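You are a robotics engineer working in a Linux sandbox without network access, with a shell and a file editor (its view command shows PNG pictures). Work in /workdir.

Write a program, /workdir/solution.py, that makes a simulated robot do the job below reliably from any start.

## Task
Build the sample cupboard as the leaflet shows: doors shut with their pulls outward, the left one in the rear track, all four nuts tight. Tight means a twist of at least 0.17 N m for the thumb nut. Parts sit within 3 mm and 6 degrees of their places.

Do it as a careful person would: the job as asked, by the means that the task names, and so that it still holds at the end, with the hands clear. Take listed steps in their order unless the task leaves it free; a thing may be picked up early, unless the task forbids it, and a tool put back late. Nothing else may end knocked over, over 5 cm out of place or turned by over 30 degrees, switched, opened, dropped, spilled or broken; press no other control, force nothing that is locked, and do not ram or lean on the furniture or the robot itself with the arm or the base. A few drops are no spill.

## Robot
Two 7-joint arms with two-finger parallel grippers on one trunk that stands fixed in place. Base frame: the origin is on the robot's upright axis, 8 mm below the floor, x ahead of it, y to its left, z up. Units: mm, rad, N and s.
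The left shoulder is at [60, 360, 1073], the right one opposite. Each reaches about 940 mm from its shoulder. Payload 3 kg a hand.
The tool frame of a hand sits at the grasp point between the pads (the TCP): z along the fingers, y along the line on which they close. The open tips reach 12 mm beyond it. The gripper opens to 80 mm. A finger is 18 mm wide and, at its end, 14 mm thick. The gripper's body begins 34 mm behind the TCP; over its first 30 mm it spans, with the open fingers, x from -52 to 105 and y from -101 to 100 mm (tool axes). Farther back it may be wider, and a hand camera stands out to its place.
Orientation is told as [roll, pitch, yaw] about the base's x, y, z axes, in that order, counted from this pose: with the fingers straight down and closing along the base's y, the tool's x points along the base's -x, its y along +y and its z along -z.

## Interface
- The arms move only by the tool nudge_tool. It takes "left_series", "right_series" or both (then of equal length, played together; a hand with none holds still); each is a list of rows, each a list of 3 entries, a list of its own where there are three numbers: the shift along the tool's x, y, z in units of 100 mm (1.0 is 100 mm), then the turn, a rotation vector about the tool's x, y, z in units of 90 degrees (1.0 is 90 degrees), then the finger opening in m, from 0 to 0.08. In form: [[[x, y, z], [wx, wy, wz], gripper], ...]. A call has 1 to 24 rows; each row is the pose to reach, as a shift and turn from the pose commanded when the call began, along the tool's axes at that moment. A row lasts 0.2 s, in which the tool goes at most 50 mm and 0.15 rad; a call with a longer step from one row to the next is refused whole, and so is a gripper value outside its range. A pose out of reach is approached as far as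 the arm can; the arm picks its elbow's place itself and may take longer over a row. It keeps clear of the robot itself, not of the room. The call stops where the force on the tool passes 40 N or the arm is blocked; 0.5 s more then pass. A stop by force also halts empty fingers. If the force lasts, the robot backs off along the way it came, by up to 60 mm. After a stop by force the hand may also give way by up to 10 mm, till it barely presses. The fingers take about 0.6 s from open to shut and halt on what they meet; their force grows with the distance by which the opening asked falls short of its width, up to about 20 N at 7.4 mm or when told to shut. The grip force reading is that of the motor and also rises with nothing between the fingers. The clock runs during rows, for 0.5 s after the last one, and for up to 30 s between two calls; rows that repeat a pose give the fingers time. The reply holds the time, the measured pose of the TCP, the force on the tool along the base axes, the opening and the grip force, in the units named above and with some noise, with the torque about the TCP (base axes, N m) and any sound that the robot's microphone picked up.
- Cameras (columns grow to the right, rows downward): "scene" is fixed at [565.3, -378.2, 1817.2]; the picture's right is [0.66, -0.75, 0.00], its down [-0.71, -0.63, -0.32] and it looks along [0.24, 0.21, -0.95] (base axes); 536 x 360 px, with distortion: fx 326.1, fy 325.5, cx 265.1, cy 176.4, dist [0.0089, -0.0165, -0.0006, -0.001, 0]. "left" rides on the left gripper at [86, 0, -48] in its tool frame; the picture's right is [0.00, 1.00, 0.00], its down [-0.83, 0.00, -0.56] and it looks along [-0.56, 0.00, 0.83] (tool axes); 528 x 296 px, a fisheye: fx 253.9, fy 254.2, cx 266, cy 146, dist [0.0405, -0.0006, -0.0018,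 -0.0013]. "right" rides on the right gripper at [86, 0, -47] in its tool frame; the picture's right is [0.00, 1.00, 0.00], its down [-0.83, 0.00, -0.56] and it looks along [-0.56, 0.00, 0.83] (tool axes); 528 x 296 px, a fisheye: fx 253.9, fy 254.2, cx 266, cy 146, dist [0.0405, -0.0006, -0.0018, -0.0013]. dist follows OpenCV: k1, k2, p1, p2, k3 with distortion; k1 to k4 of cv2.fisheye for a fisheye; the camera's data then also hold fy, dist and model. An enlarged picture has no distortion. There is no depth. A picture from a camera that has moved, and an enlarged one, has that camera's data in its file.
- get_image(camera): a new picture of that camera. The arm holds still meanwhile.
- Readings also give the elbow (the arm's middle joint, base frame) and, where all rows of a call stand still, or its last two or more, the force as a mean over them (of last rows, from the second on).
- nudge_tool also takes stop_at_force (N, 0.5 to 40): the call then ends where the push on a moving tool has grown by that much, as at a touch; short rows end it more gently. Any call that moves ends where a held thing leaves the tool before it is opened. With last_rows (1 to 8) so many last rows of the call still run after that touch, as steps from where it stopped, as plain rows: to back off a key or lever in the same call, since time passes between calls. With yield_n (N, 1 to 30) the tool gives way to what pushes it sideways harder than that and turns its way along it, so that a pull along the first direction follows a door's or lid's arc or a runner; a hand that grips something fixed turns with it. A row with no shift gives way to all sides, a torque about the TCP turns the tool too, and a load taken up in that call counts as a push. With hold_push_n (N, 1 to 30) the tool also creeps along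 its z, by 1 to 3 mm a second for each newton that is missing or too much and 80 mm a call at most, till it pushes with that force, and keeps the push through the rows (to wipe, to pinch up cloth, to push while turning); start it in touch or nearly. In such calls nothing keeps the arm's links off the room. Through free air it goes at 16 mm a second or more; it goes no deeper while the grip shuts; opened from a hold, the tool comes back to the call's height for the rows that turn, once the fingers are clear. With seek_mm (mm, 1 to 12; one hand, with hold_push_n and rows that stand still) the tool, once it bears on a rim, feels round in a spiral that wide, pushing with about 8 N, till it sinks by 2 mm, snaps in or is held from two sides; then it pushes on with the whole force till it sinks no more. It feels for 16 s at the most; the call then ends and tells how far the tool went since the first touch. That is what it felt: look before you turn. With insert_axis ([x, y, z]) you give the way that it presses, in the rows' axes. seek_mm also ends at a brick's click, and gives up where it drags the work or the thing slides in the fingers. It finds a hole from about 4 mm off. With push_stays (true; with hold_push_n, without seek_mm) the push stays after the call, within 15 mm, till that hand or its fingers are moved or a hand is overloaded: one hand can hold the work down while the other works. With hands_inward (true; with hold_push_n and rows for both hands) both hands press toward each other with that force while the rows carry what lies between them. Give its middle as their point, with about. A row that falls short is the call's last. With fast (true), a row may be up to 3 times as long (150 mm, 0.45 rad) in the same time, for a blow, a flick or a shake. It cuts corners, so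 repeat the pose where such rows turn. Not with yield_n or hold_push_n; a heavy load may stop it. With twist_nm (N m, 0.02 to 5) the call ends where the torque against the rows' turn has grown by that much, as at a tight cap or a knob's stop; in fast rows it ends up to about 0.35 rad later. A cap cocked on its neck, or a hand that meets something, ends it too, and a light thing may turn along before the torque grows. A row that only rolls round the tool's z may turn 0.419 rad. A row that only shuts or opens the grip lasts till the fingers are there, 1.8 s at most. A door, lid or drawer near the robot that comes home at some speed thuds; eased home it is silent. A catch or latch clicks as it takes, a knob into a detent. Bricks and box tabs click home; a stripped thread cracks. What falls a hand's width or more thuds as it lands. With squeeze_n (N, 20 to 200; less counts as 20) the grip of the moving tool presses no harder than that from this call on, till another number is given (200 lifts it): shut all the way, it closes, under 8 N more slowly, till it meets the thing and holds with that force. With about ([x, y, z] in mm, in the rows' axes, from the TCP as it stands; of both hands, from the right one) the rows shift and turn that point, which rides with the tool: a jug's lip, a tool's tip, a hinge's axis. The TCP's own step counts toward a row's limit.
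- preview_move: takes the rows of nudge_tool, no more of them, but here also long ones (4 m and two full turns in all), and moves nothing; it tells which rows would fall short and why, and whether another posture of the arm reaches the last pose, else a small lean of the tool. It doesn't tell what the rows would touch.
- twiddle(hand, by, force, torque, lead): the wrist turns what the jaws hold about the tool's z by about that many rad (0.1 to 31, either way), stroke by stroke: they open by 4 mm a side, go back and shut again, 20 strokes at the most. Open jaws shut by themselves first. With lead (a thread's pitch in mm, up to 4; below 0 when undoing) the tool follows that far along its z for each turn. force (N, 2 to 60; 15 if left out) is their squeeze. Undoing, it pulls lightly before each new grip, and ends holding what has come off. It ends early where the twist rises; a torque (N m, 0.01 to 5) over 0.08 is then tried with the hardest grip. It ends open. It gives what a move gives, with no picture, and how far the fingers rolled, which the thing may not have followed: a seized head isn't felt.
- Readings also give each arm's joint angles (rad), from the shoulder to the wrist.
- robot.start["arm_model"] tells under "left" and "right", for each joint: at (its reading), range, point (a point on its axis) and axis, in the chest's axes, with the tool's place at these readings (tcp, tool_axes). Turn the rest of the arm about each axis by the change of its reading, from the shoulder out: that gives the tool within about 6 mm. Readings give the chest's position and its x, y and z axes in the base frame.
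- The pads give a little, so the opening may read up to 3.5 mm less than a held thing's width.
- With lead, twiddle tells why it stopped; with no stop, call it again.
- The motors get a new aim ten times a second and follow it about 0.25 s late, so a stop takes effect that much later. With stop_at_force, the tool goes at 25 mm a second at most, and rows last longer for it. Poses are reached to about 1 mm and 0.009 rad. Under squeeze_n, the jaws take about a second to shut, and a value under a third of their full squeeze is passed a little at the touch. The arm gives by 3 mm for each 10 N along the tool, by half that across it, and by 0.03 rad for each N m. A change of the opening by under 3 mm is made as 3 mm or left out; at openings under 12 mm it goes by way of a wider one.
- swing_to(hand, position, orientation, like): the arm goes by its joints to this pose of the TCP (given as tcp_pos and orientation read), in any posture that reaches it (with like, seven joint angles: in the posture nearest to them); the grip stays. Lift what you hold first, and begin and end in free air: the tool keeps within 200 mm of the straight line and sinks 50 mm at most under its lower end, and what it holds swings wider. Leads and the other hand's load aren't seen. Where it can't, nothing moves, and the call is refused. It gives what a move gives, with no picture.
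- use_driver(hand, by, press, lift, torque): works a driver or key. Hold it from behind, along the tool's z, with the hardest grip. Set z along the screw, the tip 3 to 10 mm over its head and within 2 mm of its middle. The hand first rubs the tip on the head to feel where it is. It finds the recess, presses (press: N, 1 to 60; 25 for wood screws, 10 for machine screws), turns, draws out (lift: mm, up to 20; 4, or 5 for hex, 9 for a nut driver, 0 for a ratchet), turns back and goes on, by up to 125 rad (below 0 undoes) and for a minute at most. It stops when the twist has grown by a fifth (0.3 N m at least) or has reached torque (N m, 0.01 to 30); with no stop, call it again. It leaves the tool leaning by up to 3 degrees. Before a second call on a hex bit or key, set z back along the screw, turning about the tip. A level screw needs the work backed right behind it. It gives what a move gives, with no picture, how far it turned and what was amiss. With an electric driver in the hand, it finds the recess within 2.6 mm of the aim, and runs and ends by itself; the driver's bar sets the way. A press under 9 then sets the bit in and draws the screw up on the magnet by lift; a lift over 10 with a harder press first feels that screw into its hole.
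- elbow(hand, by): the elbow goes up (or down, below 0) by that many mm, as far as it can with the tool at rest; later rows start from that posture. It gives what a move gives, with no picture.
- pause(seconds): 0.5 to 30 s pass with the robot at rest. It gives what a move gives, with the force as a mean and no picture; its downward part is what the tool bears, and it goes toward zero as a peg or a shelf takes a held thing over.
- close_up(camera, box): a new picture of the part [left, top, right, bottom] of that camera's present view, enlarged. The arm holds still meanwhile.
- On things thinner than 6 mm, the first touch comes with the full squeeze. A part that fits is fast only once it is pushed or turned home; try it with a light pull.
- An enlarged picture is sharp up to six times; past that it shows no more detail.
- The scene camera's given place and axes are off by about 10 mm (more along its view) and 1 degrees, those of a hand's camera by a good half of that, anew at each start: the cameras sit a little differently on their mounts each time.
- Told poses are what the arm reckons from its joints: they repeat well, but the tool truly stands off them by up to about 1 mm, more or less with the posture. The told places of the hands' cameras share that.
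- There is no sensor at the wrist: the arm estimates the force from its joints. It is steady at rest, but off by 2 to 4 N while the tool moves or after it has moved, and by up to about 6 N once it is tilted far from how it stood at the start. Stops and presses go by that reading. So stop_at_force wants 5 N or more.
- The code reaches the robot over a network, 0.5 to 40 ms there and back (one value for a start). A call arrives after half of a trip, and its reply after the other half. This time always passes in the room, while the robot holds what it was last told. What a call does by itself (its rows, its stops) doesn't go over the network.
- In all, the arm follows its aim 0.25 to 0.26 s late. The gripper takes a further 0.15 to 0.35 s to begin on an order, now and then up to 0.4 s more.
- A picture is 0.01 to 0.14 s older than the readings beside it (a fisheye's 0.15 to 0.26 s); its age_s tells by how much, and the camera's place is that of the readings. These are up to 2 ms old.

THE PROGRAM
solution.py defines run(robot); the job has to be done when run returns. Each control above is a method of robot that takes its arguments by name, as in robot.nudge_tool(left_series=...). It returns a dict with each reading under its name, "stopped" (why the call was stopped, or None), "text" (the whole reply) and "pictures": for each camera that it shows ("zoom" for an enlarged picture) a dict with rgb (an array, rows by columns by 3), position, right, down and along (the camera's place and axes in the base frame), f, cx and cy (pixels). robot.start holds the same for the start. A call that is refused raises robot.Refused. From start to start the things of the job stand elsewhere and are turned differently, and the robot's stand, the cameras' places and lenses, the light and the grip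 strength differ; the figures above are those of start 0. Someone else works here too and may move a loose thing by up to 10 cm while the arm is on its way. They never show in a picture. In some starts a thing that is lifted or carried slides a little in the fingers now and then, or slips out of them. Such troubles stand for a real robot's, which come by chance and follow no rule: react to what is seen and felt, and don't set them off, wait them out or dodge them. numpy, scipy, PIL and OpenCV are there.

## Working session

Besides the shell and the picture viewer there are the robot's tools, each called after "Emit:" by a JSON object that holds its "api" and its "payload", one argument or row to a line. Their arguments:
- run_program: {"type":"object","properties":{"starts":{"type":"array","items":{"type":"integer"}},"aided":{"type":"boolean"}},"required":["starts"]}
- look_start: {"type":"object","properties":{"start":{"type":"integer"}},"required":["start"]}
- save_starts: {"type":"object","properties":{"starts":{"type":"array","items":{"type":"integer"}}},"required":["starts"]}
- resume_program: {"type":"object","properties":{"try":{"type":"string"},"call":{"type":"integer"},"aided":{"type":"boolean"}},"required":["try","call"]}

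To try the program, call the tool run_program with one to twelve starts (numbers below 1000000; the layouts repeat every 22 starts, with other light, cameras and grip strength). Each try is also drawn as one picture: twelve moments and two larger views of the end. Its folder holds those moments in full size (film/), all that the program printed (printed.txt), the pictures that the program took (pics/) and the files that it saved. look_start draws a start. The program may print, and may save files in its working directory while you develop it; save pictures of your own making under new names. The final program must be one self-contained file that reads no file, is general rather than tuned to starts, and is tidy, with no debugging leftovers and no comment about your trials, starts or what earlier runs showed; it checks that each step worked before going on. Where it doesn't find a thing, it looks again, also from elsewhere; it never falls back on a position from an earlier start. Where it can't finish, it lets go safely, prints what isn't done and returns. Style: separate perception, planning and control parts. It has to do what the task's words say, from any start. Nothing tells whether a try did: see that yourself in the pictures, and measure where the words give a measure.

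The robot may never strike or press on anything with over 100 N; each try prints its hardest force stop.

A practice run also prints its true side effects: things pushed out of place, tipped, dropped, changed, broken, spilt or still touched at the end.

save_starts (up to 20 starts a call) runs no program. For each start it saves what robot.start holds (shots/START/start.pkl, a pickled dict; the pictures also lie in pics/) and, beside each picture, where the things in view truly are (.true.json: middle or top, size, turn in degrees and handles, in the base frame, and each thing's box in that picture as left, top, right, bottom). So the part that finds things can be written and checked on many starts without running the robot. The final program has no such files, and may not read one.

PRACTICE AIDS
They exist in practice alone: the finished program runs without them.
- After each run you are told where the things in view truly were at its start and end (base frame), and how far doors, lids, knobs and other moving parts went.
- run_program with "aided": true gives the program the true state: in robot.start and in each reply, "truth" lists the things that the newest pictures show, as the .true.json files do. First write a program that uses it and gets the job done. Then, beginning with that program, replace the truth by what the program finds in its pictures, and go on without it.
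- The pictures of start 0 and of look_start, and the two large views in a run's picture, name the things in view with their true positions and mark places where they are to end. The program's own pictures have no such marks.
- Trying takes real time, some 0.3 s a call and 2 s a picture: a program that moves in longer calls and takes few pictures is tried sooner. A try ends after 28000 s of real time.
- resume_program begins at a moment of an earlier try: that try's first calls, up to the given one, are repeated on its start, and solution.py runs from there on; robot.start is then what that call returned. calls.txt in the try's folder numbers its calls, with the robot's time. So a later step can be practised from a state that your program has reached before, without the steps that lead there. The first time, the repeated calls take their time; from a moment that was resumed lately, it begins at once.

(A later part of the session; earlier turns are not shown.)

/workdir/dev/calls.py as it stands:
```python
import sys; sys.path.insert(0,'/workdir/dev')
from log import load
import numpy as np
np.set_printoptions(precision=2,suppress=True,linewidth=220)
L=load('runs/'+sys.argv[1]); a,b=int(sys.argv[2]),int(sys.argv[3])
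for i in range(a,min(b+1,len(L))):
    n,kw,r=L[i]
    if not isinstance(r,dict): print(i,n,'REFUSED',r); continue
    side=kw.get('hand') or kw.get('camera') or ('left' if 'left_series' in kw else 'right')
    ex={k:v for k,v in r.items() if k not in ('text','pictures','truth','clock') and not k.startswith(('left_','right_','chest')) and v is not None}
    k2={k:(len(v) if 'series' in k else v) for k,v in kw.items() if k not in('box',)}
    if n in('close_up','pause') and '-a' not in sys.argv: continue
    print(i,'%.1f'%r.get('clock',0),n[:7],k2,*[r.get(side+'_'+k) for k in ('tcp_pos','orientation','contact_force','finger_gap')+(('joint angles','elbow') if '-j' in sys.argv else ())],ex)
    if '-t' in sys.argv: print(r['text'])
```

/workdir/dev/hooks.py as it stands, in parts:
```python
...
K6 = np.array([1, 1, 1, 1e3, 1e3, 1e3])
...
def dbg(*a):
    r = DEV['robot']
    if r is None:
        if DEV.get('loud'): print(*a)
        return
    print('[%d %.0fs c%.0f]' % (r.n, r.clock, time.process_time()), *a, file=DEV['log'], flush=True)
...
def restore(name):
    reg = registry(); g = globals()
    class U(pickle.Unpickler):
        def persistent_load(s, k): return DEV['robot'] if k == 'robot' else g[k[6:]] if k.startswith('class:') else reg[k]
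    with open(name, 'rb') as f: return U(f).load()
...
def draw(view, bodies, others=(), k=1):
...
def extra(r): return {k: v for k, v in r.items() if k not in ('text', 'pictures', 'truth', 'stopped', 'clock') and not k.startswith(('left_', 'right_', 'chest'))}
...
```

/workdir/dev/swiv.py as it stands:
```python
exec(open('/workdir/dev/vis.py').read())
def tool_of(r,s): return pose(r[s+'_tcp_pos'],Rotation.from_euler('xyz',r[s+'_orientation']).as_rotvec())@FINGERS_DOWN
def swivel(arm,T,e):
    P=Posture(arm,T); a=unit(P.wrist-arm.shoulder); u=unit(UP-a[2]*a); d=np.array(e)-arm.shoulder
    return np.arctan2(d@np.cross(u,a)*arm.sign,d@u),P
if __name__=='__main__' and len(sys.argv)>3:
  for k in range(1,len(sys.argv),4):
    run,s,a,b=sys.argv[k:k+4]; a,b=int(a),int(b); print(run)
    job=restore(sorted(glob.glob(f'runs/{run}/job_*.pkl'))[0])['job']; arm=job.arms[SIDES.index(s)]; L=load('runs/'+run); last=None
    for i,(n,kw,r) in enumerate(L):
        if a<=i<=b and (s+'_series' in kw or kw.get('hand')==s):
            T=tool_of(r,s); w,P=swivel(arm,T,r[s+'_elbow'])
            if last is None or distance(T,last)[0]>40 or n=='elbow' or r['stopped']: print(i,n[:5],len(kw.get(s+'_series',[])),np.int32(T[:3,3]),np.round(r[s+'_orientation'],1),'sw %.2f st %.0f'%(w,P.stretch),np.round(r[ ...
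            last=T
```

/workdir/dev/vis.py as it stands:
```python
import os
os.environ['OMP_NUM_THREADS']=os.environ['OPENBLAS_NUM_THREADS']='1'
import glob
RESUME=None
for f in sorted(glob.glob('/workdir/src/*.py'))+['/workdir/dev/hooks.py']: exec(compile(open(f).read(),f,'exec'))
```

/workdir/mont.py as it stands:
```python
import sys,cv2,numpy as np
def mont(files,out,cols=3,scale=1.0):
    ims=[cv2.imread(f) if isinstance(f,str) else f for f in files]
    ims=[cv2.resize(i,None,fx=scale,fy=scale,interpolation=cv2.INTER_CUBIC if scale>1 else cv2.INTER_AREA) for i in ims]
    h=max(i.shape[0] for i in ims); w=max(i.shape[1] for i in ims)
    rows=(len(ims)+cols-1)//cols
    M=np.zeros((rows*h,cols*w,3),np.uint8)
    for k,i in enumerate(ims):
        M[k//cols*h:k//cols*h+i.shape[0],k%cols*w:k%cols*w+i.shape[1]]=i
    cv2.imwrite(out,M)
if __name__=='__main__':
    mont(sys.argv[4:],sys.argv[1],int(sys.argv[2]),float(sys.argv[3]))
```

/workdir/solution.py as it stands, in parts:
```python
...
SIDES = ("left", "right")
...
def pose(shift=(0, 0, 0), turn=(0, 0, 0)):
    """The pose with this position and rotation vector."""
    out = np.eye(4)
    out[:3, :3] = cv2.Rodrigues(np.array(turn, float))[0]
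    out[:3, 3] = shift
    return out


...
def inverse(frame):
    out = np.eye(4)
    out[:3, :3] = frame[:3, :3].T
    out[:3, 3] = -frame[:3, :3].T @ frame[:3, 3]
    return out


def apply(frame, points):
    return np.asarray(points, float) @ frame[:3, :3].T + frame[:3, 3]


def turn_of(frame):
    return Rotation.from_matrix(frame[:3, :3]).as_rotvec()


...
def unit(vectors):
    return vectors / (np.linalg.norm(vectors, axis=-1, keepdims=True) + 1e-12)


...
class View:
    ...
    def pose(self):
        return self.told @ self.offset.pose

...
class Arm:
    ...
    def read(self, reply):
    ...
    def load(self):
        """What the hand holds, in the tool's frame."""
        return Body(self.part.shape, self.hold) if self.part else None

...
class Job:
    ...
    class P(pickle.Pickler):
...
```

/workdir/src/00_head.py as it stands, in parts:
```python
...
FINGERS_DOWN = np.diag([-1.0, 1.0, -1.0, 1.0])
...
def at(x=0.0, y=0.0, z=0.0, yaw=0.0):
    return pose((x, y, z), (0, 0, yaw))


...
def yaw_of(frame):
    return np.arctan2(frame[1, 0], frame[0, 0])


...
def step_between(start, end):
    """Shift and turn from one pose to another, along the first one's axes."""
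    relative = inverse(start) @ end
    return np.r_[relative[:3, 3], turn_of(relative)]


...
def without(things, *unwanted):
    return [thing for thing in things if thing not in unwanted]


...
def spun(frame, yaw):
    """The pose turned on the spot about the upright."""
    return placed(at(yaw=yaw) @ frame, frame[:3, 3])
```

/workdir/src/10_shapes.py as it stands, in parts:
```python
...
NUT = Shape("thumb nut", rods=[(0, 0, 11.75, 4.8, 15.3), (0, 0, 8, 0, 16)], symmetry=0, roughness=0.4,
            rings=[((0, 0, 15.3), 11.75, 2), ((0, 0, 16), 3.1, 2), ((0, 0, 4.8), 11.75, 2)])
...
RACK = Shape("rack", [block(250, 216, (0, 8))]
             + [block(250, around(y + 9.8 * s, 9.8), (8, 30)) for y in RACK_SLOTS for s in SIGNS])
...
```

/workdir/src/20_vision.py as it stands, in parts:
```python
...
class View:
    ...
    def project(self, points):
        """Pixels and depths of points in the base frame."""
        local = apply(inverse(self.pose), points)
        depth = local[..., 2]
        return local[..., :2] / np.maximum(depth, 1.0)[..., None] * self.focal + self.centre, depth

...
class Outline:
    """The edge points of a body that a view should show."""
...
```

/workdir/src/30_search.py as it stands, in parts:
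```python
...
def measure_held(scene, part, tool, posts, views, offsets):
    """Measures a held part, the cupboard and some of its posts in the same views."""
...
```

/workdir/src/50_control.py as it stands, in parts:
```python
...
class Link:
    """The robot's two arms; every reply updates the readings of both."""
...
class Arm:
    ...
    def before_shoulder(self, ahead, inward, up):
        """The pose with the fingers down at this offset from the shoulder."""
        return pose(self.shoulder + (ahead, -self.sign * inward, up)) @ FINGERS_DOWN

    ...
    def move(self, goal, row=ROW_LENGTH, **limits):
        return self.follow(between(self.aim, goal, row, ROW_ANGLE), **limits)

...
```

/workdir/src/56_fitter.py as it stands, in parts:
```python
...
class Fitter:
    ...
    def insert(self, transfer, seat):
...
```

```bash
cd /workdir && grep -h elbow runs/016_start13[4689]/dbg.txt | sed -E 's/ +/ /g' | cut -c1-150 | shuf -n 8 --random-source=solution.py; cat > dev/ik.py <<'E'
import sys; sys.argv=sys.argv[:1]
exec(open('/workdir/dev/swiv.py').read())
class Chain:
    def __init__(s,start,side):
        m=start['arm_model'][side]; C=pose(start['chest position']); C[:3,:3]=np.array(start['chest axes']).T
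        s.q0=np.array(m['at']); s.p=apply(C,m['point']); s.a=unit(np.array(m['axis'])@C[:3,:3].T); s.T=tool_of(start,side); s.range=np.array(m['range'])
    def fk(s,q):
        M=np.eye(4); P=[];A=[]
        for p,a,d in zip(s.p,s.a,q-s.q0):
            P.append(apply(M,p));A.append(M[:3,:3]@a); M=M@pose(p,a*d)@pose(-p)
        T=M@s.T; P=np.array(P);A=np.array(A)
        return T,np.vstack([np.cross(A,T[:3,3]-P).T/1000,A.T]),P,A
def cases(run,side):
    L=load('runs/'+run); ch=Chain(L[0][2],side); q=np.array(L[0][2][side+'_joint angles'])
    for n,kw,r in L[1:]:
        if isinstance(r,dict) and side+'_joint angles' in r:
            q2=np.array(r[side+'_joint angles'])
            if side+'_series' in kw and not r['stopped'] and not any('reach' in k for k in r): yield ch,q,kw[side+'_series'],q2
            q=q2
def sim(ch,q,rows,k,ref,W):
    T0=ch.fk(q)[0]; q=q.copy()
    for row in rows:
        G=T0@pose(np.array(row[0])*100,np.array(row[1])*np.pi/2)
        for it in range(3):
            T,J,_,_=ch.fk(q); e=np.r_[(G-T)[:3,3]/1000,turn_of(G@inverse(T))]; Ji=W[:,None]*np.linalg.pinv(J*W)
            q=q+Ji@e+(it==0)*k*(np.eye(7)-Ji@J)@(ref(ch)-q)
    return q
if __name__=='__main__':
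  for side in SIDES:
    C=[c for run in ('016_start136','016_start139') for c in cases(run,side)]
    still=[c for c in C if len(c[2])>=3 and np.abs(np.array([r[0]+r[1] for r in c[2]])).max()<0.1]; print('still',np.abs([c[3]-c[1] for c in still]).mean(0)*100)
    C=[c for c in C if np.abs(c[3]-c[1]).max()>0.4][:60]
    for name,ref in (('mid',lambda ch:ch.range.mean(1)),('start',lambda ch:ch.q0)):
        for k in (0,0.01,0.03,0.1): print(side,name,k,np.sqrt(np.mean([(sim(c[0],c[1],c[2],k,ref,np.ones(7))-c[3])**2 for c in C],0)))
E
python3 dev/ik.py
```

```text
[304 464s c37] elbow right [-27.06 75.32 -21.89] [-20.26 54.22 -10.99] [ 0.5 0.07 0.57 0.37 3.13 -0.28]
[263 410s c35] elbow right [-40.41 98.19 -29.33] [-22.61 52.89 -7.13] [ 0.4 0.13 -0.03 2.32 -0.79 0.78]
[734 1379s c60] elbow left [46.08 41.89 -9.84] [-0.92 -1.11 0.36] [-1.27 -0.92 -0.85 -3.98 -4.02 7.78]
[587 852s c54] elbow right [ -6.86 85.07 -20.76] [-4.86 25.27 -1.56] [-0.24 0.22 -0.3 -3.47 3. -4.78]
[76 104s c21] elbow left [ 37.57 67.12 -12.15] [11.47 19.12 -1.05] [-0.31 -0.46 -0.24 0.06 2.02 0.01]
[615 900s c53] elbow right [ 37.02 -42.68 -6.16] [ 5.02 -5.58 0.04] [-0.47 -0.14 0.48 3. -2. 1.6 ]
[177 306s c31] elbow right [ 185.59 -126.88 -106.4 ] [ 21.69 -18.88 -1.5 ] [ 0.14 -0.37 -0.26 -2.06 0. -0.19]
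[513 746s c51] elbow left [ -6.41 -94.51 -19.51] [ -2.41 -26.81 -0.51] [ 0.91 -0.13 0.71 -4.29 -2.78 3.44]
still [0.1  0.58 0.11 0.32 0.17 0.61 0.17]
left mid 0 [0.02 0.01 0.02 0.   0.02 0.01 0.01]
left mid 0.01 [0.05 0.06 0.04 0.01 0.06 0.01 0.05]
left mid 0.03 [0.15 0.07 0.14 0.01 0.09 0.02 0.07]
left mid 0.1 [0.3  0.07 0.29 0.01 0.15 0.03 0.12]
left start 0 [0.02 0.01 0.02 0.   0.02 0.01 0.01]
left start 0.01 [0.04 0.04 0.04 0.01 0.04 0.01 0.03]
left start 0.03 [0.12 0.07 0.11 0.01 0.08 0.02 0.06]
left start 0.1 [0.26 0.07 0.26 0.01 0.14 0.03 0.1 ]
still [0.12 0.57 0.13 0.39 0.18 0.85 0.18]
right mid 0 [0.02 0.01 0.03 0.   0.02 0.01 0.01]
right mid 0.01 [0.11 0.06 0.09 0.   0.06 0.01 0.05]
right mid 0.03 [0.21 0.06 0.2  0.01 0.09 0.02 0.07]
right mid 0.1 [0.4  0.07 0.41 0.01 0.19 0.03 0.14]
right start 0 [0.02 0.01 0.03 0.   0.02 0.01 0.01]
right start 0.01 [0.1  0.06 0.08 0.   0.06 0.01 0.05]
right start 0.03 [0.2  0.06 0.19 0.01 0.09 0.01 0.07]
right start 0.1 [0.38 0.06 0.4  0.01 0.18 0.03 0.12]
```

```bash
cd /workdir && cat > /tmp/t.py <<'E'
exec(open('/workdir/dev/vis.py').read())
o=[]
for S in range(110,132):
    scene,link=restore(f'/tmp/S{S}.pkl'); a=link.arms[0]; C=inverse(scene.corner)
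    o.append('%d:%.0f/%.2f/%.0f'%(S,-apply(C,a.shoulder)[1],yaw_of(scene.corner),-apply(C,[f for f in scene.fixtures if f.shape is RACK][0].middle)[1]))
print(*o)
E
python3 /tmp/t.py; cat > solution.py <<'E'
import numpy as np, sys
def run(robot):
    g={'__name__':'x'}; exec(open('/workdir/dev/ik.py').read(),g); globals().update({k:v for k,v in g.items() if k!='run'})
    ch=Chain(robot.start,'right'); link=Link(robot); arm=link.arms[1]; f=open('o.txt','w')
    arm.move(arm.before_shoulder(330,0,110)); r=robot.pause(seconds=0.5)
    def like(q,G,d):
        n0=None
        for k in range(12):
            T,J,_,_=ch.fk(q); n=np.linalg.svd(J)[2][-1]; n*=np.sign(n[2]); q=q+np.linalg.pinv(J)@np.r_[(G-T)[:3,3]/1000,turn_of(G@inverse(T))]+(k<10)*n*d/10
        return q
    for d,sh,yaw in ((0.5,0,0),(-0.15,0,0),(-0.9,0,0),(0.5,120,0.5),(0,0,0.6)):
        q=np.array(r['right_joint angles']); G=spun(at(sh)@tool_of(r,'right'),yaw); ql=like(q,spun(at(sh)@ch.fk(q)[0],yaw),d); t=r['clock']
        r=robot.swing_to(hand='right',position=G[:3,3].tolist(),orientation=Rotation.from_matrix((G@FINGERS_DOWN)[:3,:3]).as_euler('xyz').tolist(),like=ql.tolist())
        print(round(r['clock']-t,1),ql-q,r['right_joint angles']-ql,step_between(G,tool_of(r,'right'))*K6,extra(r),r['stopped'],ch.fk(np.array(r['right_joint angles']))[2][3]-r['right_elbow'],file=f)
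        r=robot.nudge_tool(right_series=[[[0,0,0],[0,0,0],0.08]]*2); print('   ',step_between(G,tool_of(r,'right'))*K6,file=f)
    for rows in ([[[0,0,-0.3],[0,0,0],0.08]],[[[0,0,-0.3],[0,0,0],0.08],[[0,0,-9],[0,0,0],0.08]]):
        r=robot.preview_move(right_series=rows); print({k:v for k,v in r.items() if k!='text'},file=f)
E
```

```text
110:205/-0.02/301 111:229/-0.08/277 112:214/0.06/288 113:367/0.23/266 114:326/-0.21/278 115:211/-0.23/291 116:335/0.09/277 117:206/0.31/293 118:288/0.06/259 119:245/-0.07/262 120:264/0.23/281 121:364/0.25/263 122:301/-0.23/257 123:149/0.01/285 124:243/0.09/283 125:302/-0.23/299 126:196/-0.23/266 127:264/0.22/290 128:270/0.06/251 129:285/-0.03/286 130:340/-0.01/306 131:336/0.03/281
```

Emit:
{"api": "run_program", "payload": {
  "starts": [134],
  "aided": true
}}

```text
start 134: the program ran to its end; ended at 15 s after 14 calls; force stops 0; side effects: none; picture: runs/017_start134/film.png
truly, at the start (base frame, mm): cupboard base middle [714.0, 8.0, 832.0], turned -94.0 degrees; corner post middle [666.0, -248.0, 824.0], turned -80.0 degrees; corner post middle [725.0, -237.0, 824.0], turned -80.0 degrees; corner post middle [784.0, -227.0, 824.0], turned -80.0 degrees; corner post middle [843.0, -216.0, 824.0], turned -80.0 degrees; back panel middle [878.0, 344.0, 821.0], turned -79.0 degrees; side panel middle [766.0, 241.0, 821.0], turned -79.0 degrees; sliding door middle [745.0, 381.0, 819.0], turned -79.0 degrees; side panel middle [827.0, 253.0, 821.0], turned -79.0 degrees; sliding door middle [806.0, 393.0, 819.0], turned -79.0 degrees; divider panel middle [702.0, 279.0, 790.0], turned -79.0 degrees; lipped shelf middle [858.0, 9.0, 759.0], turned -94.0 degrees; cupboard top middle [699.0, -389.0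, 780.0], turned -177.0 degrees; thumb nut middle [600.0, 205.0, 755.0], turned 133.0 degrees; thumb nut middle [590.0, 114.0, 755.0], turned 12.0 degrees; thumb nut middle [568.0, -104.0, 755.0], turned -163.0 degrees
truly, at the end (base frame, mm): cupboard base middle [714.0, 8.0, 832.0], turned -94.0 degrees; corner post middle [666.0, -248.0, 824.0], turned -80.0 degrees; corner post middle [725.0, -237.0, 824.0], turned -80.0 degrees; corner post middle [784.0, -227.0, 824.0], turned -80.0 degrees; corner post middle [843.0, -216.0, 824.0], turned -80.0 degrees; back panel middle [878.0, 344.0, 821.0], turned -79.0 degrees; side panel middle [766.0, 241.0, 821.0], turned -79.0 degrees; sliding door middle [745.0, 381.0, 819.0], turned -79.0 degrees; side panel middle [827.0, 253.0, 821.0], turned -79.0 degrees; sliding door middle [806.0, 393.0, 819.0], turned -79.0 degrees; divider panel middle [702.0, 279.0, 790.0], turned -79.0 degrees; lipped shelf middle [858.0, 9.0, 759.0], turned -94.0 degrees; cupboard top middle [699.0, -389.0, 780.0], turned -177.0 degrees; thumb nut middle [600.0, 205.0, 755.0], turned 133.0 degrees; thumb nut middle [590.0, 114.0, 755.0], turned 12.0 degrees; thumb nut middle [568.0, -104.0, 755.0], turned -163.0 degrees
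```

```bash
cd /workdir && cat runs/017*/o.txt; for s in 133 140 141; do echo; W=200 dev/d 016_start$s "twiddle|touched|nut$" | tail -n +1 | grep -B2 -A2 -E "twiddle \[[^]]* -?([0-9]{2}|[3-9])\.[0-9]*\]" | head -12; done
```

```text
1.3 [-0.35 -0.02  0.25 -0.    0.17  0.01 -0.18] [-0.01 -0.    0.01 -0.    0.01  0.   -0.01] [ 0.3 -0.4  0.3  0.   0.   0. ] {} None [-0.34  0.12 -0.55]
    [ 0.4 -0.3  0.2  0.   0.   0. ]
0.9 [ 0.1   0.01 -0.07  0.   -0.05 -0.01  0.06] [ 0.01  0.   -0.01  0.   -0.01  0.    0.01] [-0.2 -0.4  0.1  0.   0.   0. ] {} None [-0.66  0.39 -0.19]
    [-0.3  0.1  0.1  0.   0.   0. ]
1.7 [ 0.62 -0.04 -0.45 -0.01 -0.31  0.02  0.33] [-0.02  0.    0.01  0.    0.01 -0.01 -0.01] [-0.2  0.5 -0.2 -2.  -1.   2. ] {} None [-0.14  0.58 -0.07]
    [-0.1  0.4 -0.2 -2.  -1.   2. ]
1.6 [-0.15  0.41  0.08 -0.29  0.13 -0.11 -0.65] [-0.01  0.    0.01 -0.    0.    0.    0.  ] [-0.45 -0.02  0.1   0.    0.99  4.  ] {} None [0.4  0.13 0.25]
    [-0.14  0.26  0.1   2.01 -1.01  6.  ]
1.5 [ 0.09 -0.01 -0.07 -0.   -0.03  0.   -0.58] [-0.   -0.    0.    0.    0.   -0.   -0.01] [ 0.31 -0.27  0.1  -0.    2.   -4.  ] {} None [-0.63  0.29 -0.57]
    [ 0.31 -0.27  0.2  -0.    2.   -0.  ]
{'stopped': None, 'every row is in reach': '', 'truth': [{'name': 'cupboard base', 'centre': [714.0, 8.0, 832.0], 'size': [300.0, 140.0, 169.0], 'yaw': -94.0, 'tilt': 0, 'foot_top_z': [747.0, 917.0]}, {'name': 'corner post', 'centre': [666.0, -248.0, 824.0], 'size': [26.0, 26.0, 130.0], 'yaw': -80.0, 'tilt': 0, 'foot_top_z': [759.0, 889.0]}, {'name': 'corner post', 'centre': [725.0, -237.0, 824.0], 'size': [26.0, 26.0, 130.0], 'yaw': -80.0, 'tilt': 0, 'foot_top_z': [759.0, 889.0]}, {'name': 'corner post', 'centre': [784.0, -227.0, 824.0], 'size': [26.0, 26.0, 130.0], 'yaw': -80.0, 'tilt': 0, 'foot_top_z':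 [759.0, 889.0]}, {'name': 'corner post', 'centre': [843.0, -216.0, 824.0], 'size': [26.0, 26.0, 130.0], 'yaw': -80.0, 'tilt': 0, 'foot_top_z': [759.0, 889.0]}, {'name': 'back panel', 'centre': [878.0, 344.0, 821.0], 'size': [252.0, 8.0, 129.0], 'yaw': -79.0, 'tilt': 0, 'foot_top_z': [756.0, 886.0]}, {'name': 'side panel', 'centre': [766.0, 241.0, 821.0], 'size': [92.0, 20.0, 129.0], 'yaw': -79.0, 'tilt': 0, 'foot_top_z': [756.0, 886.0]}, {'name': 'sliding door', 'centre': [745.0, 381.0, 819.0], 'size': [128.0, 8.0, 126.0], 'yaw': -79.0, 'tilt': 0, 'foot_top_z': [756.0, 882.0]}, {'name': 'side panel', 'centre': [827.0, 253.0, 821.0], 'size': [92.0, 20.0, 129.0], 'yaw': -79.0, 'tilt': 0, 'foot_top_z': [756.0, 886.0]}, {'name': 'sliding door', 'centre': [806.0, 393.0, 819.0], 'size': [128.0, 8.0, 126.0], 'yaw': -79.0, 'tilt': 0, 'foot_top_z': [756.0, 882.0]}, {'name': 'divider panel', 'centre': [702.0, 279.0, 790.0], 'size': [78.0, 8.0, 68.0], 'yaw': -79.0, 'tilt': 0, 'foot_top_z': [756.0, 825.0]}, {'name': 'lipped shelf', 'centre': [858.0, 9.0, 759.0], 'size': [258.0, 80.0, 24.0], 'yaw': -94.0, 'tilt': 0, 'foot_top_z': [747.0, 771.0]}, {'name': 'cupboard top', 'centre': [699.0, -389.0, 780.0], 'size': [300.0, 140.0, 54.0], 'yaw': -177.0, 'tilt': 0, 'foot_top_z': [753.0, 807.0]}, {'name': 'thumb nut', 'centre': [600.0, 205.0, 755.0], 'size': [25.0, 25.0, 16.0], 'yaw': 133.0, 'tilt': 0, 'foot_top_z': [747.0, 763.0]}, {'name': 'thumb nut', 'centre': [590.0, 114.0, 755.0], 'size': [25.0, 25.0, 16.0], 'yaw': 12.0, 'tilt': 0, 'foot_top_z': [747.0, 763.0]}, {'name': 'thumb nut', 'centre': [568.0, -104.0, 755.0], 'size': [25.0, 25.0, 16.0], 'yaw': -163.0, 'tilt': 0, 'foot_top_z': [747.0, 763.0]}], 'pictures': {}}
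{'stopped': None, 'right hand would fall short': 'row 2 (row 2: the arm is stretched; short by 594.0 mm and 0.0 rad; no clear posture reaches the last pose from here)', 'truth': [{'name': 'cupboard base', 'centre': [714.0, 8.0, 832.0], 'size': [300.0, 140.0, 169.0], 'yaw': -94.0, 'tilt': 0, 'foot_top_z': [747.0, 917.0]}, {'name': 'corner post', 'centre': [666.0, -248.0, 824.0], 'size': [26.0, 26.0, 130.0], 'yaw': -80.0, 'tilt': 0, 'foot_top_z': [759.0, 889.0]}, {'name': 'corner post', 'centre': [725.0, -237.0, 824.0], 'size': [26.0, 26.0, 130.0], 'yaw': -80.0, 'tilt': 0, 'foot_top_z': [759.0, 889.0]}, {'name': 'corner post', 'centre': [784.0, -227.0, 824.0], 'size': [26.0, 26.0, 130.0], 'yaw': -80.0, 'tilt': 0, 'foot_top_z': [759.0, 889.0]}, {'name': 'corner post', 'centre': [843.0, -216.0, 824.0], 'size': [26.0, 26.0, 130.0], 'yaw': -80.0, 'tilt': 0, 'foot_top_z': [759.0, 889.0]}, {'name': 'back panel', 'centre': [878.0, 344.0, 821.0], 'size': [252.0, 8.0, 129.0], 'yaw': -79.0, 'tilt': 0, 'foot_top_z': [756.0, 886.0]}, {'name': 'side panel', 'centre': [766.0, 241.0, 821.0], 'size': [92.0, 20.0, 129.0], 'yaw': -79.0, 'tilt': 0, 'foot_top_z': [756.0, 886.0]}, {'name': 'sliding door', 'centre': [745.0, 381.0, 819.0], 'size': [128.0, 8.0, 126.0], 'yaw': -79.0, 'tilt': 0, 'foot_top_z': [756.0, 882.0]}, {'name': 'side panel', 'centre': [827.0, 253.0, 821.0], 'size': [92.0, 20.0, 129.0], 'yaw': -79.0, 'tilt': 0, 'foot_top_z': [756.0, 886.0]}, {'name': 'sliding door', 'centre': [806.0, 393.0, 819.0], 'size': [128.0, 8.0, 126.0], 'yaw': -79.0, 'tilt': 0, 'foot_top_z': [756.0, 882.0]}, {'name': 'divider panel', 'centre': [702.0, 279.0, 790.0], 'size': [78.0, 8.0, 68.0], 'yaw': -79.0, 'tilt': 0, 'foot_top_z': [756.0, 825.0]}, {'name': 'lipped shelf', 'centre': [858.0, 9.0, 759.0],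 'size': [258.0, 80.0, 24.0], 'yaw': -94.0, 'tilt': 0, 'foot_top_z': [747.0, 771.0]}, {'name': 'cupboard top', 'centre': [699.0, -389.0, 780.0], 'size': [300.0, 140.0, 54.0], 'yaw': -177.0, 'tilt': 0, 'foot_top_z': [753.0, 807.0]}, {'name': 'thumb nut', 'centre': [600.0, 205.0, 755.0], 'size': [25.0, 25.0, 16.0], 'yaw': 133.0, 'tilt': 0, 'foot_top_z': [747.0, 763.0]}, {'name': 'thumb nut', 'centre': [590.0, 114.0, 755.0], 'size': [25.0, 25.0, 16.0], 'yaw': 12.0, 'tilt': 0, 'foot_top_z': [747.0, 763.0]}, {'name': 'thumb nut', 'centre': [568.0, -104.0, 755.0], 'size': [25.0, 25.0, 16.0], 'yaw': -163.0, 'tilt': 0, 'foot_top_z': [747.0, 763.0]}], 'pictures': {}}

646 == front left nut
681 touched [0.13 -1.08 13.85] [-2.3 0.3 1.4]
684 twiddle [-0.13 -0.72 11.15] [-1.8 -0.4 0.3] 0.0 the grip shut on nothing {'heard': 'thud, thud, thud, thud', 'fingers rolled': 2.967, 'strokes': 2}
689 == rear left nut
722 touched [0.64 -0.1 8.84] [-0.9 0.2 1.2]
724 twiddle [2.61 -4.17 5.77] [-1.1 -1.1 0.8] 38.7 None {'fingers rolled': 18.5, 'strokes': 7}
725 twiddle [1.39 -3.29 3.21] [-1. 0.1 0.8] 35.7 None {'fingers rolled': 18.675, 'strokes': 7}
726 twiddle [-0.35 1.14 3.27] [-0.6 -0.8 -0.1] 35.8 the twist at the wrist rose to the torque asked for {'fingers rolled': 3.211, 'strokes': 4}
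731 == rear right nut
763 touched [0.19 0.27 9.7] [-0.5 3. 0.4]
765 twiddle [0.52 0.66 6.06] [-0.6 3.1 1.] 37.8 None {'fingers rolled': 18.326, 'strokes': 7}
766 twiddle [1.29 -0.52 2.06] [0.6 4.4 -1.] 35.7 None {'fingers rolled': 18.85, 'strokes': 7}

658 == front right nut
689 touched [0.16 0.26 10.09] [-0.6 -0.3 0.3]
692 twiddle [-1.5 3.43 8.51] [-1.3 -1.1 -0.4] 38.4 None {'fingers rolled': 18.675, 'strokes': 7}
693 twiddle [-4.9 2.77 7.01] [-0.2 -1.3 0.5] 38.4 None {'fingers rolled': 15.708, 'strokes': 6}
694 twiddle [-7.52 2.35 7.83] [-0.2 -1.4 0.] 38.4 the twist at the wrist rose to the torque asked for {'fingers rolled': 11.641, 'strokes': 6}
699 == rear right nut
735 touched [0.11 0.34 9.67] [-2.1 -0.7 0.7]
737 twiddle [-0.7 2.54 7.43] [0.2 -1.3 -0.8] 37.9 None {'fingers rolled': 18.5, 'strokes': 7}
738 twiddle [-0.79 2.27 6.05] [1.5 -0.7 0.5] 35.8 None {'fingers rolled': 15.708, 'strokes': 6}
739 twiddle [-1.09 -3.29 5.03] [0.1 -0.5 -0.1] 35.8 the twist at the wrist rose to the torque asked for {'fingers rolled': 6.353, 'strokes': 5}
744 == rear left nut
769 touched [-0.29 0.33 9.07] [-0.1 -1.3 1.4]

671 == rear left nut
699 touched [-0.25 0.09 9.01] [-0.4 -0.2 1.9]
701 twiddle [-0.23 -0.41 6.51] [-2.8 -1.1 0.7] 38.0 None {'fingers rolled': 18.5, 'strokes': 7}
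702 twiddle [-0.71 -0.38 4.61] [-2. -0.7 1.7] 35.6 None {'fingers rolled': 15.708, 'strokes': 6}
703 twiddle [-0.86 0.53 4.] [-1.2 -0.6 0.5] 36.0 the twist at the wrist rose to the torque asked for {'fingers rolled': 6.353, 'strokes': 5}
708 == front left nut
743 touched [-0.42 0.18 9.6] [-0.5 -0.1 1.5]
745 twiddle [0.22 -0.61 5.43] [-0.4 -1.8 -0.8] 37.0 None {'fingers rolled': 18.85, 'strokes': 7}
746 twiddle [0.08 0.28 3.42] [0.9 -0.9 -0.2] 35.6 None {'fingers rolled': 15.533, 'strokes': 6}
747 twiddle [-0.56 -0.64 2.3] [-0.8 0.9 -0.9] 36.3 the twist at the wrist rose to the torque asked for {'fingers rolled': 7.016, 'strokes': 5}
752 == front right nut
785 touched [-0.13 0.27 13.48] [0. -0.8 1.8]
```

```bash
cd /workdir && python3 dev/calls.py 016_start140 689 695 -j | sed -E "s/'//g; s/, / /g; s/\{hand[^}]*\}//" | cut -c1-200; python3 dev/calls.py 016_start133 722 727 -j | sed -E "s/'//g; s/, / /g; s/\{hand[^}]*\}//" | cut -c1-200;  python3 dev/calls.py 016_start140 694 694 -t | tail -n +2 | grep -v "^left\|^chest" | cut -c1-300; for s in 133 134 136 138 140 141 142; do echo $s $(dev/d 016_start$s "touched" | sed -E 's/.*touched \[[^ ]+ [^ ]+ ([^]]*)\].*/\1/'); done
```

```text
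689 956.1 nudge_t {left_series: 8 stop_at_force: 6.0} [561.7 -68.2 912.2] [0.0 -0.028 -1.484] [-0.6 -0.3 0.3] 24.5 [0.218 0.578 0.546 1.778 -0.356 0.866 -0.564] [277.2 267.9 1299.2] {"left joints allo
690 960.7 nudge_t {right_series: 20} [394.9 -253.4 1180.3] [0.095 -0.045 0.686] [1.4 0.0 2.2] 79.9 [0.253 -0.665 -0.002 2.412 0.105 1.393 -0.454] [-66.1 -393.1 1372.7] {"right joints allow a turn abou
691 962.4 nudge_t {right_series: 6} [309.6 -281.2 1180.1] [0.005 0.0 -0.002] [0.2 -0.7 0.5] 79.9 [0.065 -0.983 0.154 2.576 0.131 1.541 0.148] [-157.8 -362.2 1316.1] {"right joints allow a turn about t
692 1025.7 twiddle  [559.6 -67.8 910.7] [0.014 0.026 1.815] [-1.3 -1.1 -0.4] 38.4 [-0.077 0.75 0.922 1.754 -0.679 0.979 -3.365] [316.9 313.8 1270.0] {fingers rolled: 18.675 strokes: 7}
693 1087.1 twiddle  [556.3 -68.4 909.2] [0.022 0.028 1.81] [-0.2 -1.3 0.5] 38.4 [-0.066 0.737 0.902 1.765 -0.651 0.965 -3.382] [314.0 312.0 1272.9] {fingers rolled: 15.708 strokes: 6}
694 1149.9 twiddle  [554.8 -68.5 910.0] [0.035 0.002 2.655] [-0.2 -1.4 0.0] 38.4 [0.04 0.654 0.764 1.778 -0.517 0.915 -2.609] [296.9 293.2 1287.0] {stopped: the twist at the wrist rose to the torque a
695 1151.0 nudge_t {left_series: 3} [554.7 -68.6 909.9] [0.035 0.002 2.655] [-0.3 -1.4 0.0] 38.4 [0.04 0.654 0.764 1.778 -0.517 0.915 -2.609] [296.9 293.2 1287.0] {"left joints allow a turn about the 
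722 1003.6 nudge_t {right_series: 8 stop_at_force: 6.0} [659.0 82.9 916.9] [0.021 0.031 1.475] [-0.9 0.2 1.2] 24.3 [0.552 0.815 0.129 1.237 -0.112 1.133 -0.784] [298.0 -200.9 1229.7] {"right joints al
723 1006.4 nudge_t {left_series: 11} [308.9 279.9 1182.0] [-0.003 -0.005 0.002] [0.5 2.3 0.4] 80.0 [-0.093 -1.012 0.253 2.569 0.216 1.566 0.045] [-162.9 319.0 1308.0] {"left joints allow a turn about 
724 1067.9 twiddle  [660.4 83.9 913.7] [-0.028 -0.021 -1.33] [-1.1 -1.1 0.8] 38.7 [0.768 0.829 -0.192 1.23 0.147 1.131 1.901] [278.1 -171.1 1227.0] {fingers rolled: 18.5 strokes: 7}
725 1137.0 twiddle  [658.8 84.4 911.2] [-0.025 0.0 -1.169] [-1.0 0.1 0.8] 35.7 [0.733 0.817 -0.138 1.255 0.12 1.103 1.749] [280.1 -176.9 1230.2] {fingers rolled: 18.675 strokes: 7}
726 1168.4 twiddle  [658.5 84.0 911.3] [0.016 0.014 1.72] [-0.6 -0.8 -0.1] 35.8 [0.405 0.838 0.342 1.258 -0.288 1.114 -0.946] [312.9 -221.1 1227.0] {stopped: the twist at the wrist rose to the torque 
727 1169.5 nudge_t {right_series: 3} [658.5 84.0 911.3] [0.016 0.014 1.72] [-0.6 -0.6 -0.2] 38.7 [0.405 0.838 0.342 1.258 -0.288 1.114 -0.946] [312.9 -221.1 1227.0] {"right joints allow a turn about t
clock: 1149.9
right_tcp_pos: [309.5, -281.0, 1180.4]
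right_orientation: [0.005, 0.0, 0.0]
right_contact_force: [0.4, -2.2, -0.5]
right_mean force: [0.52, -2.21, -0.54]
right_moment: [0.39, 0.11, 0.02]
right_finger_gap: 79.9
right_grip_force: 0.0
right_joint angles: [0.066, -0.983, 0.152, 2.576, 0.131, 1.543, 0.148]
right_elbow: [-157.8, -362.2, 1316.1]
fingers rolled: 11.641
strokes: 6
stopped: the twist at the wrist rose to the torque asked for
133 13.85 8.84 9.7
134 9.95 9.52 9.36 9.59
136 10.24
138 9.52 9.85 9.16 10.11
140 10.09 9.67 9.07 12.93
141 9.01 9.6 13.48 13.06
142 13.52 9.23 11.18 13.34
```

```bash
cd /workdir && cat > dev/nuts.py <<'E'
import sys; sys.path.insert(0,'/workdir/dev')
from log import load
import numpy as np
for run in sys.argv[1:]:
    L=load('runs/'+run); prev=False
    def nut(r,p):
        N=[t for t in r.get('truth',[]) if t['name']=='thumb nut' and np.hypot(*(np.array(t['centre'])-p)[:2])<25]
        return (N[0]['centre'][2],N[0]['yaw'],N[0]['tilt']) if N else None
    z0=[t for t in L[0][2]['truth'] if t['name']=='cupboard base'][0]['foot_top_z'][0]+163
    for i,(n,kw,r) in enumerate(L):
        if n=='twiddle':
            s=kw['hand']; p=np.array(r[s+'_tcp_pos'])
            if not prev:
                j=max(k for k in range(i) if s+'_series' in L[k][1]); q=L[j][2]; N=nut(q,p)
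                print('\n',run[-3:],j,'tcp %.1f'%(q[s+'_tcp_pos'][2]-z0),q[s+'_contact_force'][2],bool(q['stopped']),N and N[0]-z0,end=' | ')
            N=nut(r,p); print('%.1f: %.1f'%(r.get('fingers rolled',0),p[2]-z0),N and N[0]-z0,end='; ')
        prev=n=='twiddle'
E
python3 dev/nuts.py 016_start14{0,1,2} 016_start134
```

```text
 140 689 tcp 17.2 0.3 False None | 18.7: 15.7 None; 15.7: 14.2 None; 11.6: 15.0 None; 
 140 735 tcp 17.1 0.7 False 10.0 | 18.5: 14.9 5.0; 15.7: 13.5 2.0; 6.4: 12.5 1.0; 
 140 769 tcp 16.4 1.4 False 10.0 | 18.7: 14.1 5.0; 15.7: 12.4 2.0; 5.8: 11.7 1.0; 
 140 807 tcp 19.4 -0.2 True 14.0 | 2.4: 18.4 None; 
 141 699 tcp 15.8 1.9 False 9.0 | 18.5: 13.3 4.0; 15.7: 11.4 2.0; 6.4: 10.8 1.0; 
 141 743 tcp 16.2 1.5 False 9.0 | 18.9: 12.0 4.0; 15.5: 10.0 2.0; 7.0: 8.9 1.0; 
 141 785 tcp 21.1 1.8 True None | 2.4: 18.4 None; 
 141 843 tcp 19.8 0.2 True 13.0 | 18.9: 18.6 4.0; 15.7: 16.9 2.0; 6.2: 16.0 1.0; 
 142 702 tcp 19.5 0.2 True 14.0 | 19.0: 20.6 4.0; 15.7: 18.1 2.0; 8.8: 17.1 1.0; 
 142 743 tcp 16.3 1.7 False 9.0 | 18.0: 12.5 4.0; 15.9: 9.9 2.0; 6.3: 9.2 1.0; 
 142 784 tcp 22.7 -0.3 False None | 18.2: 20.5 None; 15.7: 18.8 None; 7.0: 17.9 None; 
 142 821 tcp 20.8 0.2 True 13.0 | 18.3: 18.7 4.0; 15.7: 16.2 2.0; 6.4: 15.1 1.0; 
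 134 637 tcp 19.1 4.1 False 11.0 | 18.2: 16.3 5.0; 15.7: 12.5 2.0; 6.4: 11.0 1.0; 
 134 671 tcp 17.9 -0.2 False None | 18.2: 15.0 None; 15.7: 12.7 None; 7.0: 11.1 None; 
 134 714 tcp 17.2 -0.2 False 10.0 | 18.7: 11.6 5.0; 16.2: 9.9 2.0; 5.9: 9.2 1.0; 
 134 748 tcp 18.1 -0.7 False 11.0 | 19.0: 15.5 5.0; 15.7: 13.0 2.0; 5.7: 12.2 1.0; 
```

```bash
cd /workdir && for s in 136 140 142; do W=110 dev/d 016_start$s "enter|sunk|seated|TROUBLE.*jams|held|aligned|adjusted" | grep -B7 -A7 jams | cut -d' ' -f1-12; done
```

```text
372 seated 0.2 [-2.1 0.6 3.9] [0.21 -0.03 0.07]
398 adjusted 0.77 0.87 [0.03 -0.2 -0.1 -0.83 -0.69 -0.31]
398 held [0.7 -0.86 -0.6 -3.79 2.21 -13.42]
405 aligned [-0.26 0.26 0.11 0.05 0.95 3.24] [0.7 0. 0.3]
406 enter [0 0] True -5.3 [-0.3 -1. -0.2] [0.16 0.11 0.01]
408 sunk 3.0 [-0.7 0.6 2.4] [0.03 0.02 0.06]
409 seated 3.0 [-2. 1.5 0.5] [-0.06 -0.13 0.05]
409 TROUBLE the side panel jams lower>sink
420 adjusted 0.83 0.87 [-0.17 -0.05 -0.06 -0.84 -0.34 0.77]
420 held [-0.27 0.57 -2.61 3.41 -3.29 9.76]
424 aligned [0.24 0.46 0.36 2.62 -2.61 3.95] [-1.9 -0.4 0.1]
425 enter [0 0] True -5.9 [0.3 0.5 -0.7] [0.06 -0.09 0.13]
427 sunk 2.3 [-2.9 -2.1 1.5] [0.36 -0.28 0.02]
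428 seated 0.2 [-2.9 -0.9 3.7] [0.32 -0.12 0.08]
454 adjusted 0.84 0.87 [-0.02 0.01 -0.06 -0.27 -0.23 -0.19]
--
542 seated 0.2 [-1.1 -0.1 1.1] [0.15 -0.04 0.16]
572 adjusted 0.87 0.87 [-0.3 0.11 -0.07 -0.33 -0.33 -0.02]
572 held [1.37 1.44 -1.74 4.94 1.07 -3.1]
580 aligned [-0.12 -0.5 -0.07 -4.83 -2.07 3.81] [-4.1 1.3 0.7]
581 enter [0 0] True -6.5 [4.1 -0.9 -2.1] [0.02 0.01 0.1]
582 sunk 6.7 [-1.3 1.4 7.1] [0.04 0.19 0.05]
583 seated 6.7 [1. -0.1 -2.4] [0.08 0.1 0.13]
583 TROUBLE the door jams lower>sink
595 adjusted 0.88 0.86 [-0.16 0.02 0.13 -0.41 -0.29 -0.36]
595 held [0.28 0.82 -6.38 7.79 2.38 0.54]
606 aligned [0.44 -0.3 -0.01 1.49 -0.06 3.63] [-1. -0.3 -1.3]
607 enter [0 0] True -6.5 [-0.7 1.9 1.2] [-0.19 -0.05 0.06]
608 sunk 3.2 [-2. 1.6 0.3] [-0.17 -0.03 0.09]
609 seated 0.1 [-3.2 -0.2 5.3] [0.42 -0.15 0.14]
644 adjusted 0.73 0.8 [0.15 -0.2 0.38 -0.42 0.83 -0.39]
576 seated 0.3 [-0.9 0.6 0.4] [-0.13 0.15 -0.01]
613 adjusted 0.78 0.82 [0.5 0.7 0.18 -1.43 1.17 -0.27]
613 held [-3.85 -0.19 0.13 -0.73 -0.9 0.59]
623 aligned [-0.2 0.44 -2.1 -3.08 0.43 6.04] [-2.3 -0.6 -1.1]
624 enter [0 0] True -8.1 [1.3 -0.3 0.1] [0.12 0.04 0.23]
625 sunk 4.9 [-1.3 -0.1 5.6] [-0.04 0.23 0.09]
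626 seated 5.0 [0.1 -0.9 1.8] [-0.03 0.2 0.09]
626 TROUBLE the top jams lower>sink
637 adjusted 0.78 0.81 [0.58 0.62 -0.11 -1.48 1.27 -1.13]
637 held [1.64 0.37 -0.13 8.92 -32.71 -1.33]
650 aligned [-0.53 0.32 0.14 4.71 5.92 0.91] [1. -0.4 -0.1]
651 enter [0 0] True -6.6 [-0.4 0.7 0.6] [0.2 0.09 0.05]
652 sunk 2.5 [-0.8 -1.4 1.2] [0.32 0.04 0.19]
653 seated -0.1 [-2. 0.3 5.3] [-0.05 0.04 0.07]
681 adjusted 0.82 0.81 [-0.11 0.03 -0.64 -0.86 0.21 0.29]
602 seated 0.3 [0.8 -1.6 0.1] [0.26 0.11 0.16]
638 adjusted 0.72 0.81 [0.56 0.87 0.92 -0.69 1.05 -0.66]
638 held [0.45 -1.48 -0.44 -3.19 3.61 -2.21]
645 aligned [0.11 0.28 0.63 -0.19 7.17 -6.6] [1.1 0.8 -2.2]
646 enter [0 0] True -5.9 [-0.4 0.1 -0.3] [-0.09 -0.11 0.1]
647 sunk 5.0 [1.2 -2.1 2.6] [0.32 0.03 0.1]
648 seated 4.8 [0.4 0.2 -0.3] [0.28 -0.03 0.11]
648 TROUBLE the top jams lower>sink
659 adjusted 0.76 0.81 [0.55 0.61 0.59 -0.74 1.1 -0.26]
659 held [-0.6 0.08 0.27 3.42 20.78 0.18]
666 aligned [0.09 -0.48 0.33 -0.93 -7.45 3.71] [-0.9 0.9 -1.3]
667 enter [0 0] True -5.9 [-0.1 0.4 0.2] [-0.03 -0.25 0.2]
668 sunk 2.2 [-0.7 0.7 -1.9] [-0.01 -0.14 0.2]
669 seated -0.1 [-0.5 1.5 2.4] [0.18 -0.08 0.21]
694 adjusted 0.79 0.8 [-0.25 0.21 0.24 -1.28 -0.8 -0.39]
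```

```bash
cd /workdir && cat > dev/stats.py <<'E'
import sys,re,glob,numpy as np,collections
np.set_printoptions(precision=1,suppress=True,linewidth=200)
def nums(l): return [float(x) for x in re.findall(r'-?\d+\.?\d*',l.split(']',1)[1])]
D=collections.defaultdict(list); key=sys.argv[2]
for f in sorted(glob.glob('/workdir/runs/%s*/dbg.txt'%sys.argv[1])):
    seat='pre'
    for l in open(f):
        if ' == ' in l: seat=l.split()[-1] if 'panel' not in l else l.split()[-2]
        elif '  '+key+' ' in l: D[seat].append((f[-11:-8],nums(l)))
for k,v in D.items():
    a=np.array([x[1] for x in v]); print(k,len(a),'first min %.2f(%s) med %.2f'%(a[:,0].min(),v[a[:,0].argmin()][0],np.median(a[:,0])),'mean',a.mean(0),'max',np.abs(a).max(0))
E
python3 dev/stats.py 016 inspected | sed -E 's/ +/ /g'; python3 dev/stats.py 016 held | sed -E 's/ +/ /g; s/first.*mean/mean/'; python3 dev/stats.py 016 measured | sed -E 's/ +/ /g'; grep -h "enter" runs/016*/dbg.txt | grep -c "\[0 0\]";  grep "enter" runs/016*/dbg.txt | grep -v "\[0 0\]" | sed -E 's/ +/ /g; s/runs.016_start//; s/.dbg.txt//' | cut -d' ' -f1,5-9 | tr '\n' ';'
```

```text
post 37 first min 0.56(142) med 0.71 mean [0.7 0.2 0. 0.2 0.3 0.6 4.6] max [ 0.8 3.5 3.2 2.6 19.5 10.4 85.3]
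back 9 first min 0.74(136) med 0.81 mean [ 0.8 -0.2 -0. 0.3 3.8 1.5 0.8] max [ 0.9 1. 1.3 1. 16.7 4.8 9.5]
side 18 first min 0.62(138) med 0.82 mean [ 0.8 0.3 0.2 0.2 4.1 -0.5 0.7] max [ 0.9 1.8 1.9 1.9 17.3 10.1 7.1]
divider 8 first min 0.73(142) med 0.82 mean [ 0.8 -0.1 -0.4 0.5 -7.6 -0.3 1.4] max [ 0.9 2. 1.7 1. 28.7 7. 8.1]
shelf 8 first min 0.77(138) med 0.81 mean [ 0.8 -0.2 -0.2 0.2 3.4 0.2 1.2] max [ 0.8 0.7 1.9 0.8 22.7 6. 7. ]
door 16 first min 0.69(138) med 0.78 mean [ 0.8 0.2 0.2 0.2 0.8 -0.2 0.4] max [ 0.9 1.7 1.4 1.1 13.7 7.2 5.1]
top 8 first min 0.62(142) med 0.76 mean [ 0.7 0. -0.1 -0.5 1. -0.6 1.3] max [0.8 1.3 0.8 3.1 5.3 3.8 3.5]
nut 24 first min 0.30(140) med 0.68 mean [ 0.6 -0.3 -0.3 -0.6 3.5 -3.4 -0. ] max [ 0.8 3.6 5.8 6.8 30.2 16.9 0.1]
post 37 mean [ 0. -0.3 0.1 -1. 0.5 -0.8] max [ 3.6 2.8 3.1 13.8 15.5 14.3]
back 9 mean [-1. 0.5 0.2 3.8 2. -1.1] max [ 3.7 1.6 2.7 11.1 11.8 4.6]
side 19 mean [-0.2 0.2 -0.3 0.6 0.1 -1.5] max [ 6.2 1.8 5.5 6.2 70. 13.4]
divider 8 mean [-0.5 0.4 0. 0.6 0.8 -3. ] max [2.3 1.1 1.6 5.3 7.5 6.5]
shelf 8 mean [-0.4 0.2 0. 3.5 0.4 -0. ] max [ 2.9 1. 7.9 16.2 10.7 2. ]
door 17 mean [ 0.1 0.1 -0.1 0.2 0.6 -1.5] max [ 2.1 1.6 6.4 13.5 11.2 4.3]
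top 10 mean [-0.1 -0.1 -0.8 1.1 -2.1 0.6] max [ 3.9 1.5 9.4 8.9 32.7 6.9]
nut 25 mean [ 0.9 0. -1.4 9. 2.6 -0. ] max [ 2.6 3.1 6.2 52.4 56.7 0.3]
pre 58 first min 0.13(140) med 0.82 mean [ 0.8 -0.1 0.2 0.7 -0.2 -0.2 0. ] max [0.9 2.6 2.6 1.3 6.2 2.9 3.6]
post 38 first min 0.70(138) med 0.80 mean [ 0.8 0.2 0.1 0.1 -0.1 -0.4 -0. ] max [ 0.8 2.3 4.3 2.8 6.9 6.6 32.3]
back 9 first min 0.84(138) med 0.92 mean [ 0.9 -0.3 0.7 -0.3 1.3 1.1 3.1] max [ 0.9 1.8 4.8 1. 26.9 5.5 11.9]
side 19 first min 0.87(136) med 0.90 mean [ 0.9 -0.1 0.2 -0.1 5.3 -0.1 0.4] max [ 0.9 1.3 4.9 0.7 117.5 3.5 31.6]
divider 10 first min 0.72(138) med 0.89 mean [ 0.9 -0.4 0. -0.2 -1.5 0.2 -9. ] max [ 0.9 3.7 1.6 1.1 6.6 1.9 27.7]
shelf 8 first min 0.81(138) med 0.89 mean [ 0.9 0.3 -0.1 -0.3 1.8 -1.6 0. ] max [ 0.9 3. 2.3 1.7 10.5 6. 5.7]
door 16 first min 0.79(138) med 0.88 mean [ 0.9 -0.4 0.2 -0.3 -2.9 0.7 7.7] max [ 0.9 2.4 3. 0.9 23.5 3. 28.6]
top 19 first min 0.75(138) med 0.86 mean [ 0.9 0.3 -0.1 0. -0.5 0.6 -0. ] max [0.9 2.1 1.1 1.1 4. 6.4 4.7]
nut 27 first min 0.75(138) med 0.84 mean [ 0.8 -0.3 0.2 1. -0.3 -0.5 0. ] max [0.9 5.4 3.2 1.5 1.9 1.9 0. ]
145
142:[224 [0. 0.8] True -5.6 [-0.3;
```

```bash
cd /workdir && cat > /tmp/t.py <<'E'
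exec(open('/workdir/dev/vis.py').read())
import re
ims=[]
for run in (133,140,141,142):
    T=[(int(l[1:].split()[0]),float(re.findall(r'-?\d+\.\d*',l.split('touched')[1])[2])) for l in open(f'runs/016_start{run}/dbg.txt') if 'touched' in l]
    for f in sorted(glob.glob(f'/workdir/runs/016_start{run}/sight*.pkl'))[-4:]:
        D=restore(f); part=D['part']
        if part.shape is not NUT: continue
        h=[t for n,t in T if n>int(f[-8:-4])][0]; p0=apply(inverse(D['tool']),part.pose[:3,3])
        measure_held(D['scene'],part,D['tool'],[],D['views'],D['offsets'])
        print(run,f[-8:-4],h,apply(inverse(D['tool']),part.pose[:3,3])-p0,[len(Outline(part,v,without(D['scene'].things,part))) for v in D['views']])
        if h>12:
            for v in D['views'][1::2]:
                im=draw(v,[part,D['scene'].base],D['scene'].things,2); c=np.int32(v.project(part.pose[:3,3])[0]*2)
                ims.append(cv2.getRectSubPix(im,(240,240),(float(c[0]),float(c[1]))))
cv2.imwrite('/tmp/m.png',np.vstack([np.hstack(ims[0:12:2]),np.hstack(ims[1:12:2])]))
E
python3 /tmp/t.py
```

```text
133 0667 13.85 [-2.01 -0.33  0.62] [50, 96, 20, 65]
133 0708 8.84 [-2.6   0.09 -0.34] [49, 92, 40, 91]
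133 0752 9.7 [-0.47 -0.63  1.81] [64, 109, 39, 75]
140 0681 10.09 [-1.33 -0.52  0.85] [59, 120, 14, 60]
140 0721 9.67 [-2.63 -0.54  0.94] [46, 90, 51, 99]
140 0764 9.07 [-2.67  0.14  0.77] [27, 85, 37, 127]
140 0799 12.93 [-1.87 -0.12 -0.3 ] [35, 111, 29, 116]
141 0691 9.01 [-0.05  0.14  1.1 ] [28, 94, 37, 122]
141 0729 9.6 [-0.42 -0.04  1.  ] [22, 67, 47, 93]
141 0771 13.48 [-1.82 -0.15  1.86] [31, 122, 32, 108]
141 0829 13.06 [-0.63 -0.14  1.27] [41, 127, 21, 73]
142 0694 13.52 [-0.39  0.73 -0.35] [29, 97, 35, 125]
142 0732 9.23 [-1.12  1.12  0.88] [21, 70, 36, 121]
142 0773 11.18 [-3.3   1.54  6.22] [35, 120, 35, 117]
142 0813 13.34 [0.03 1.87 2.28] [46, 134, 20, 69]
```

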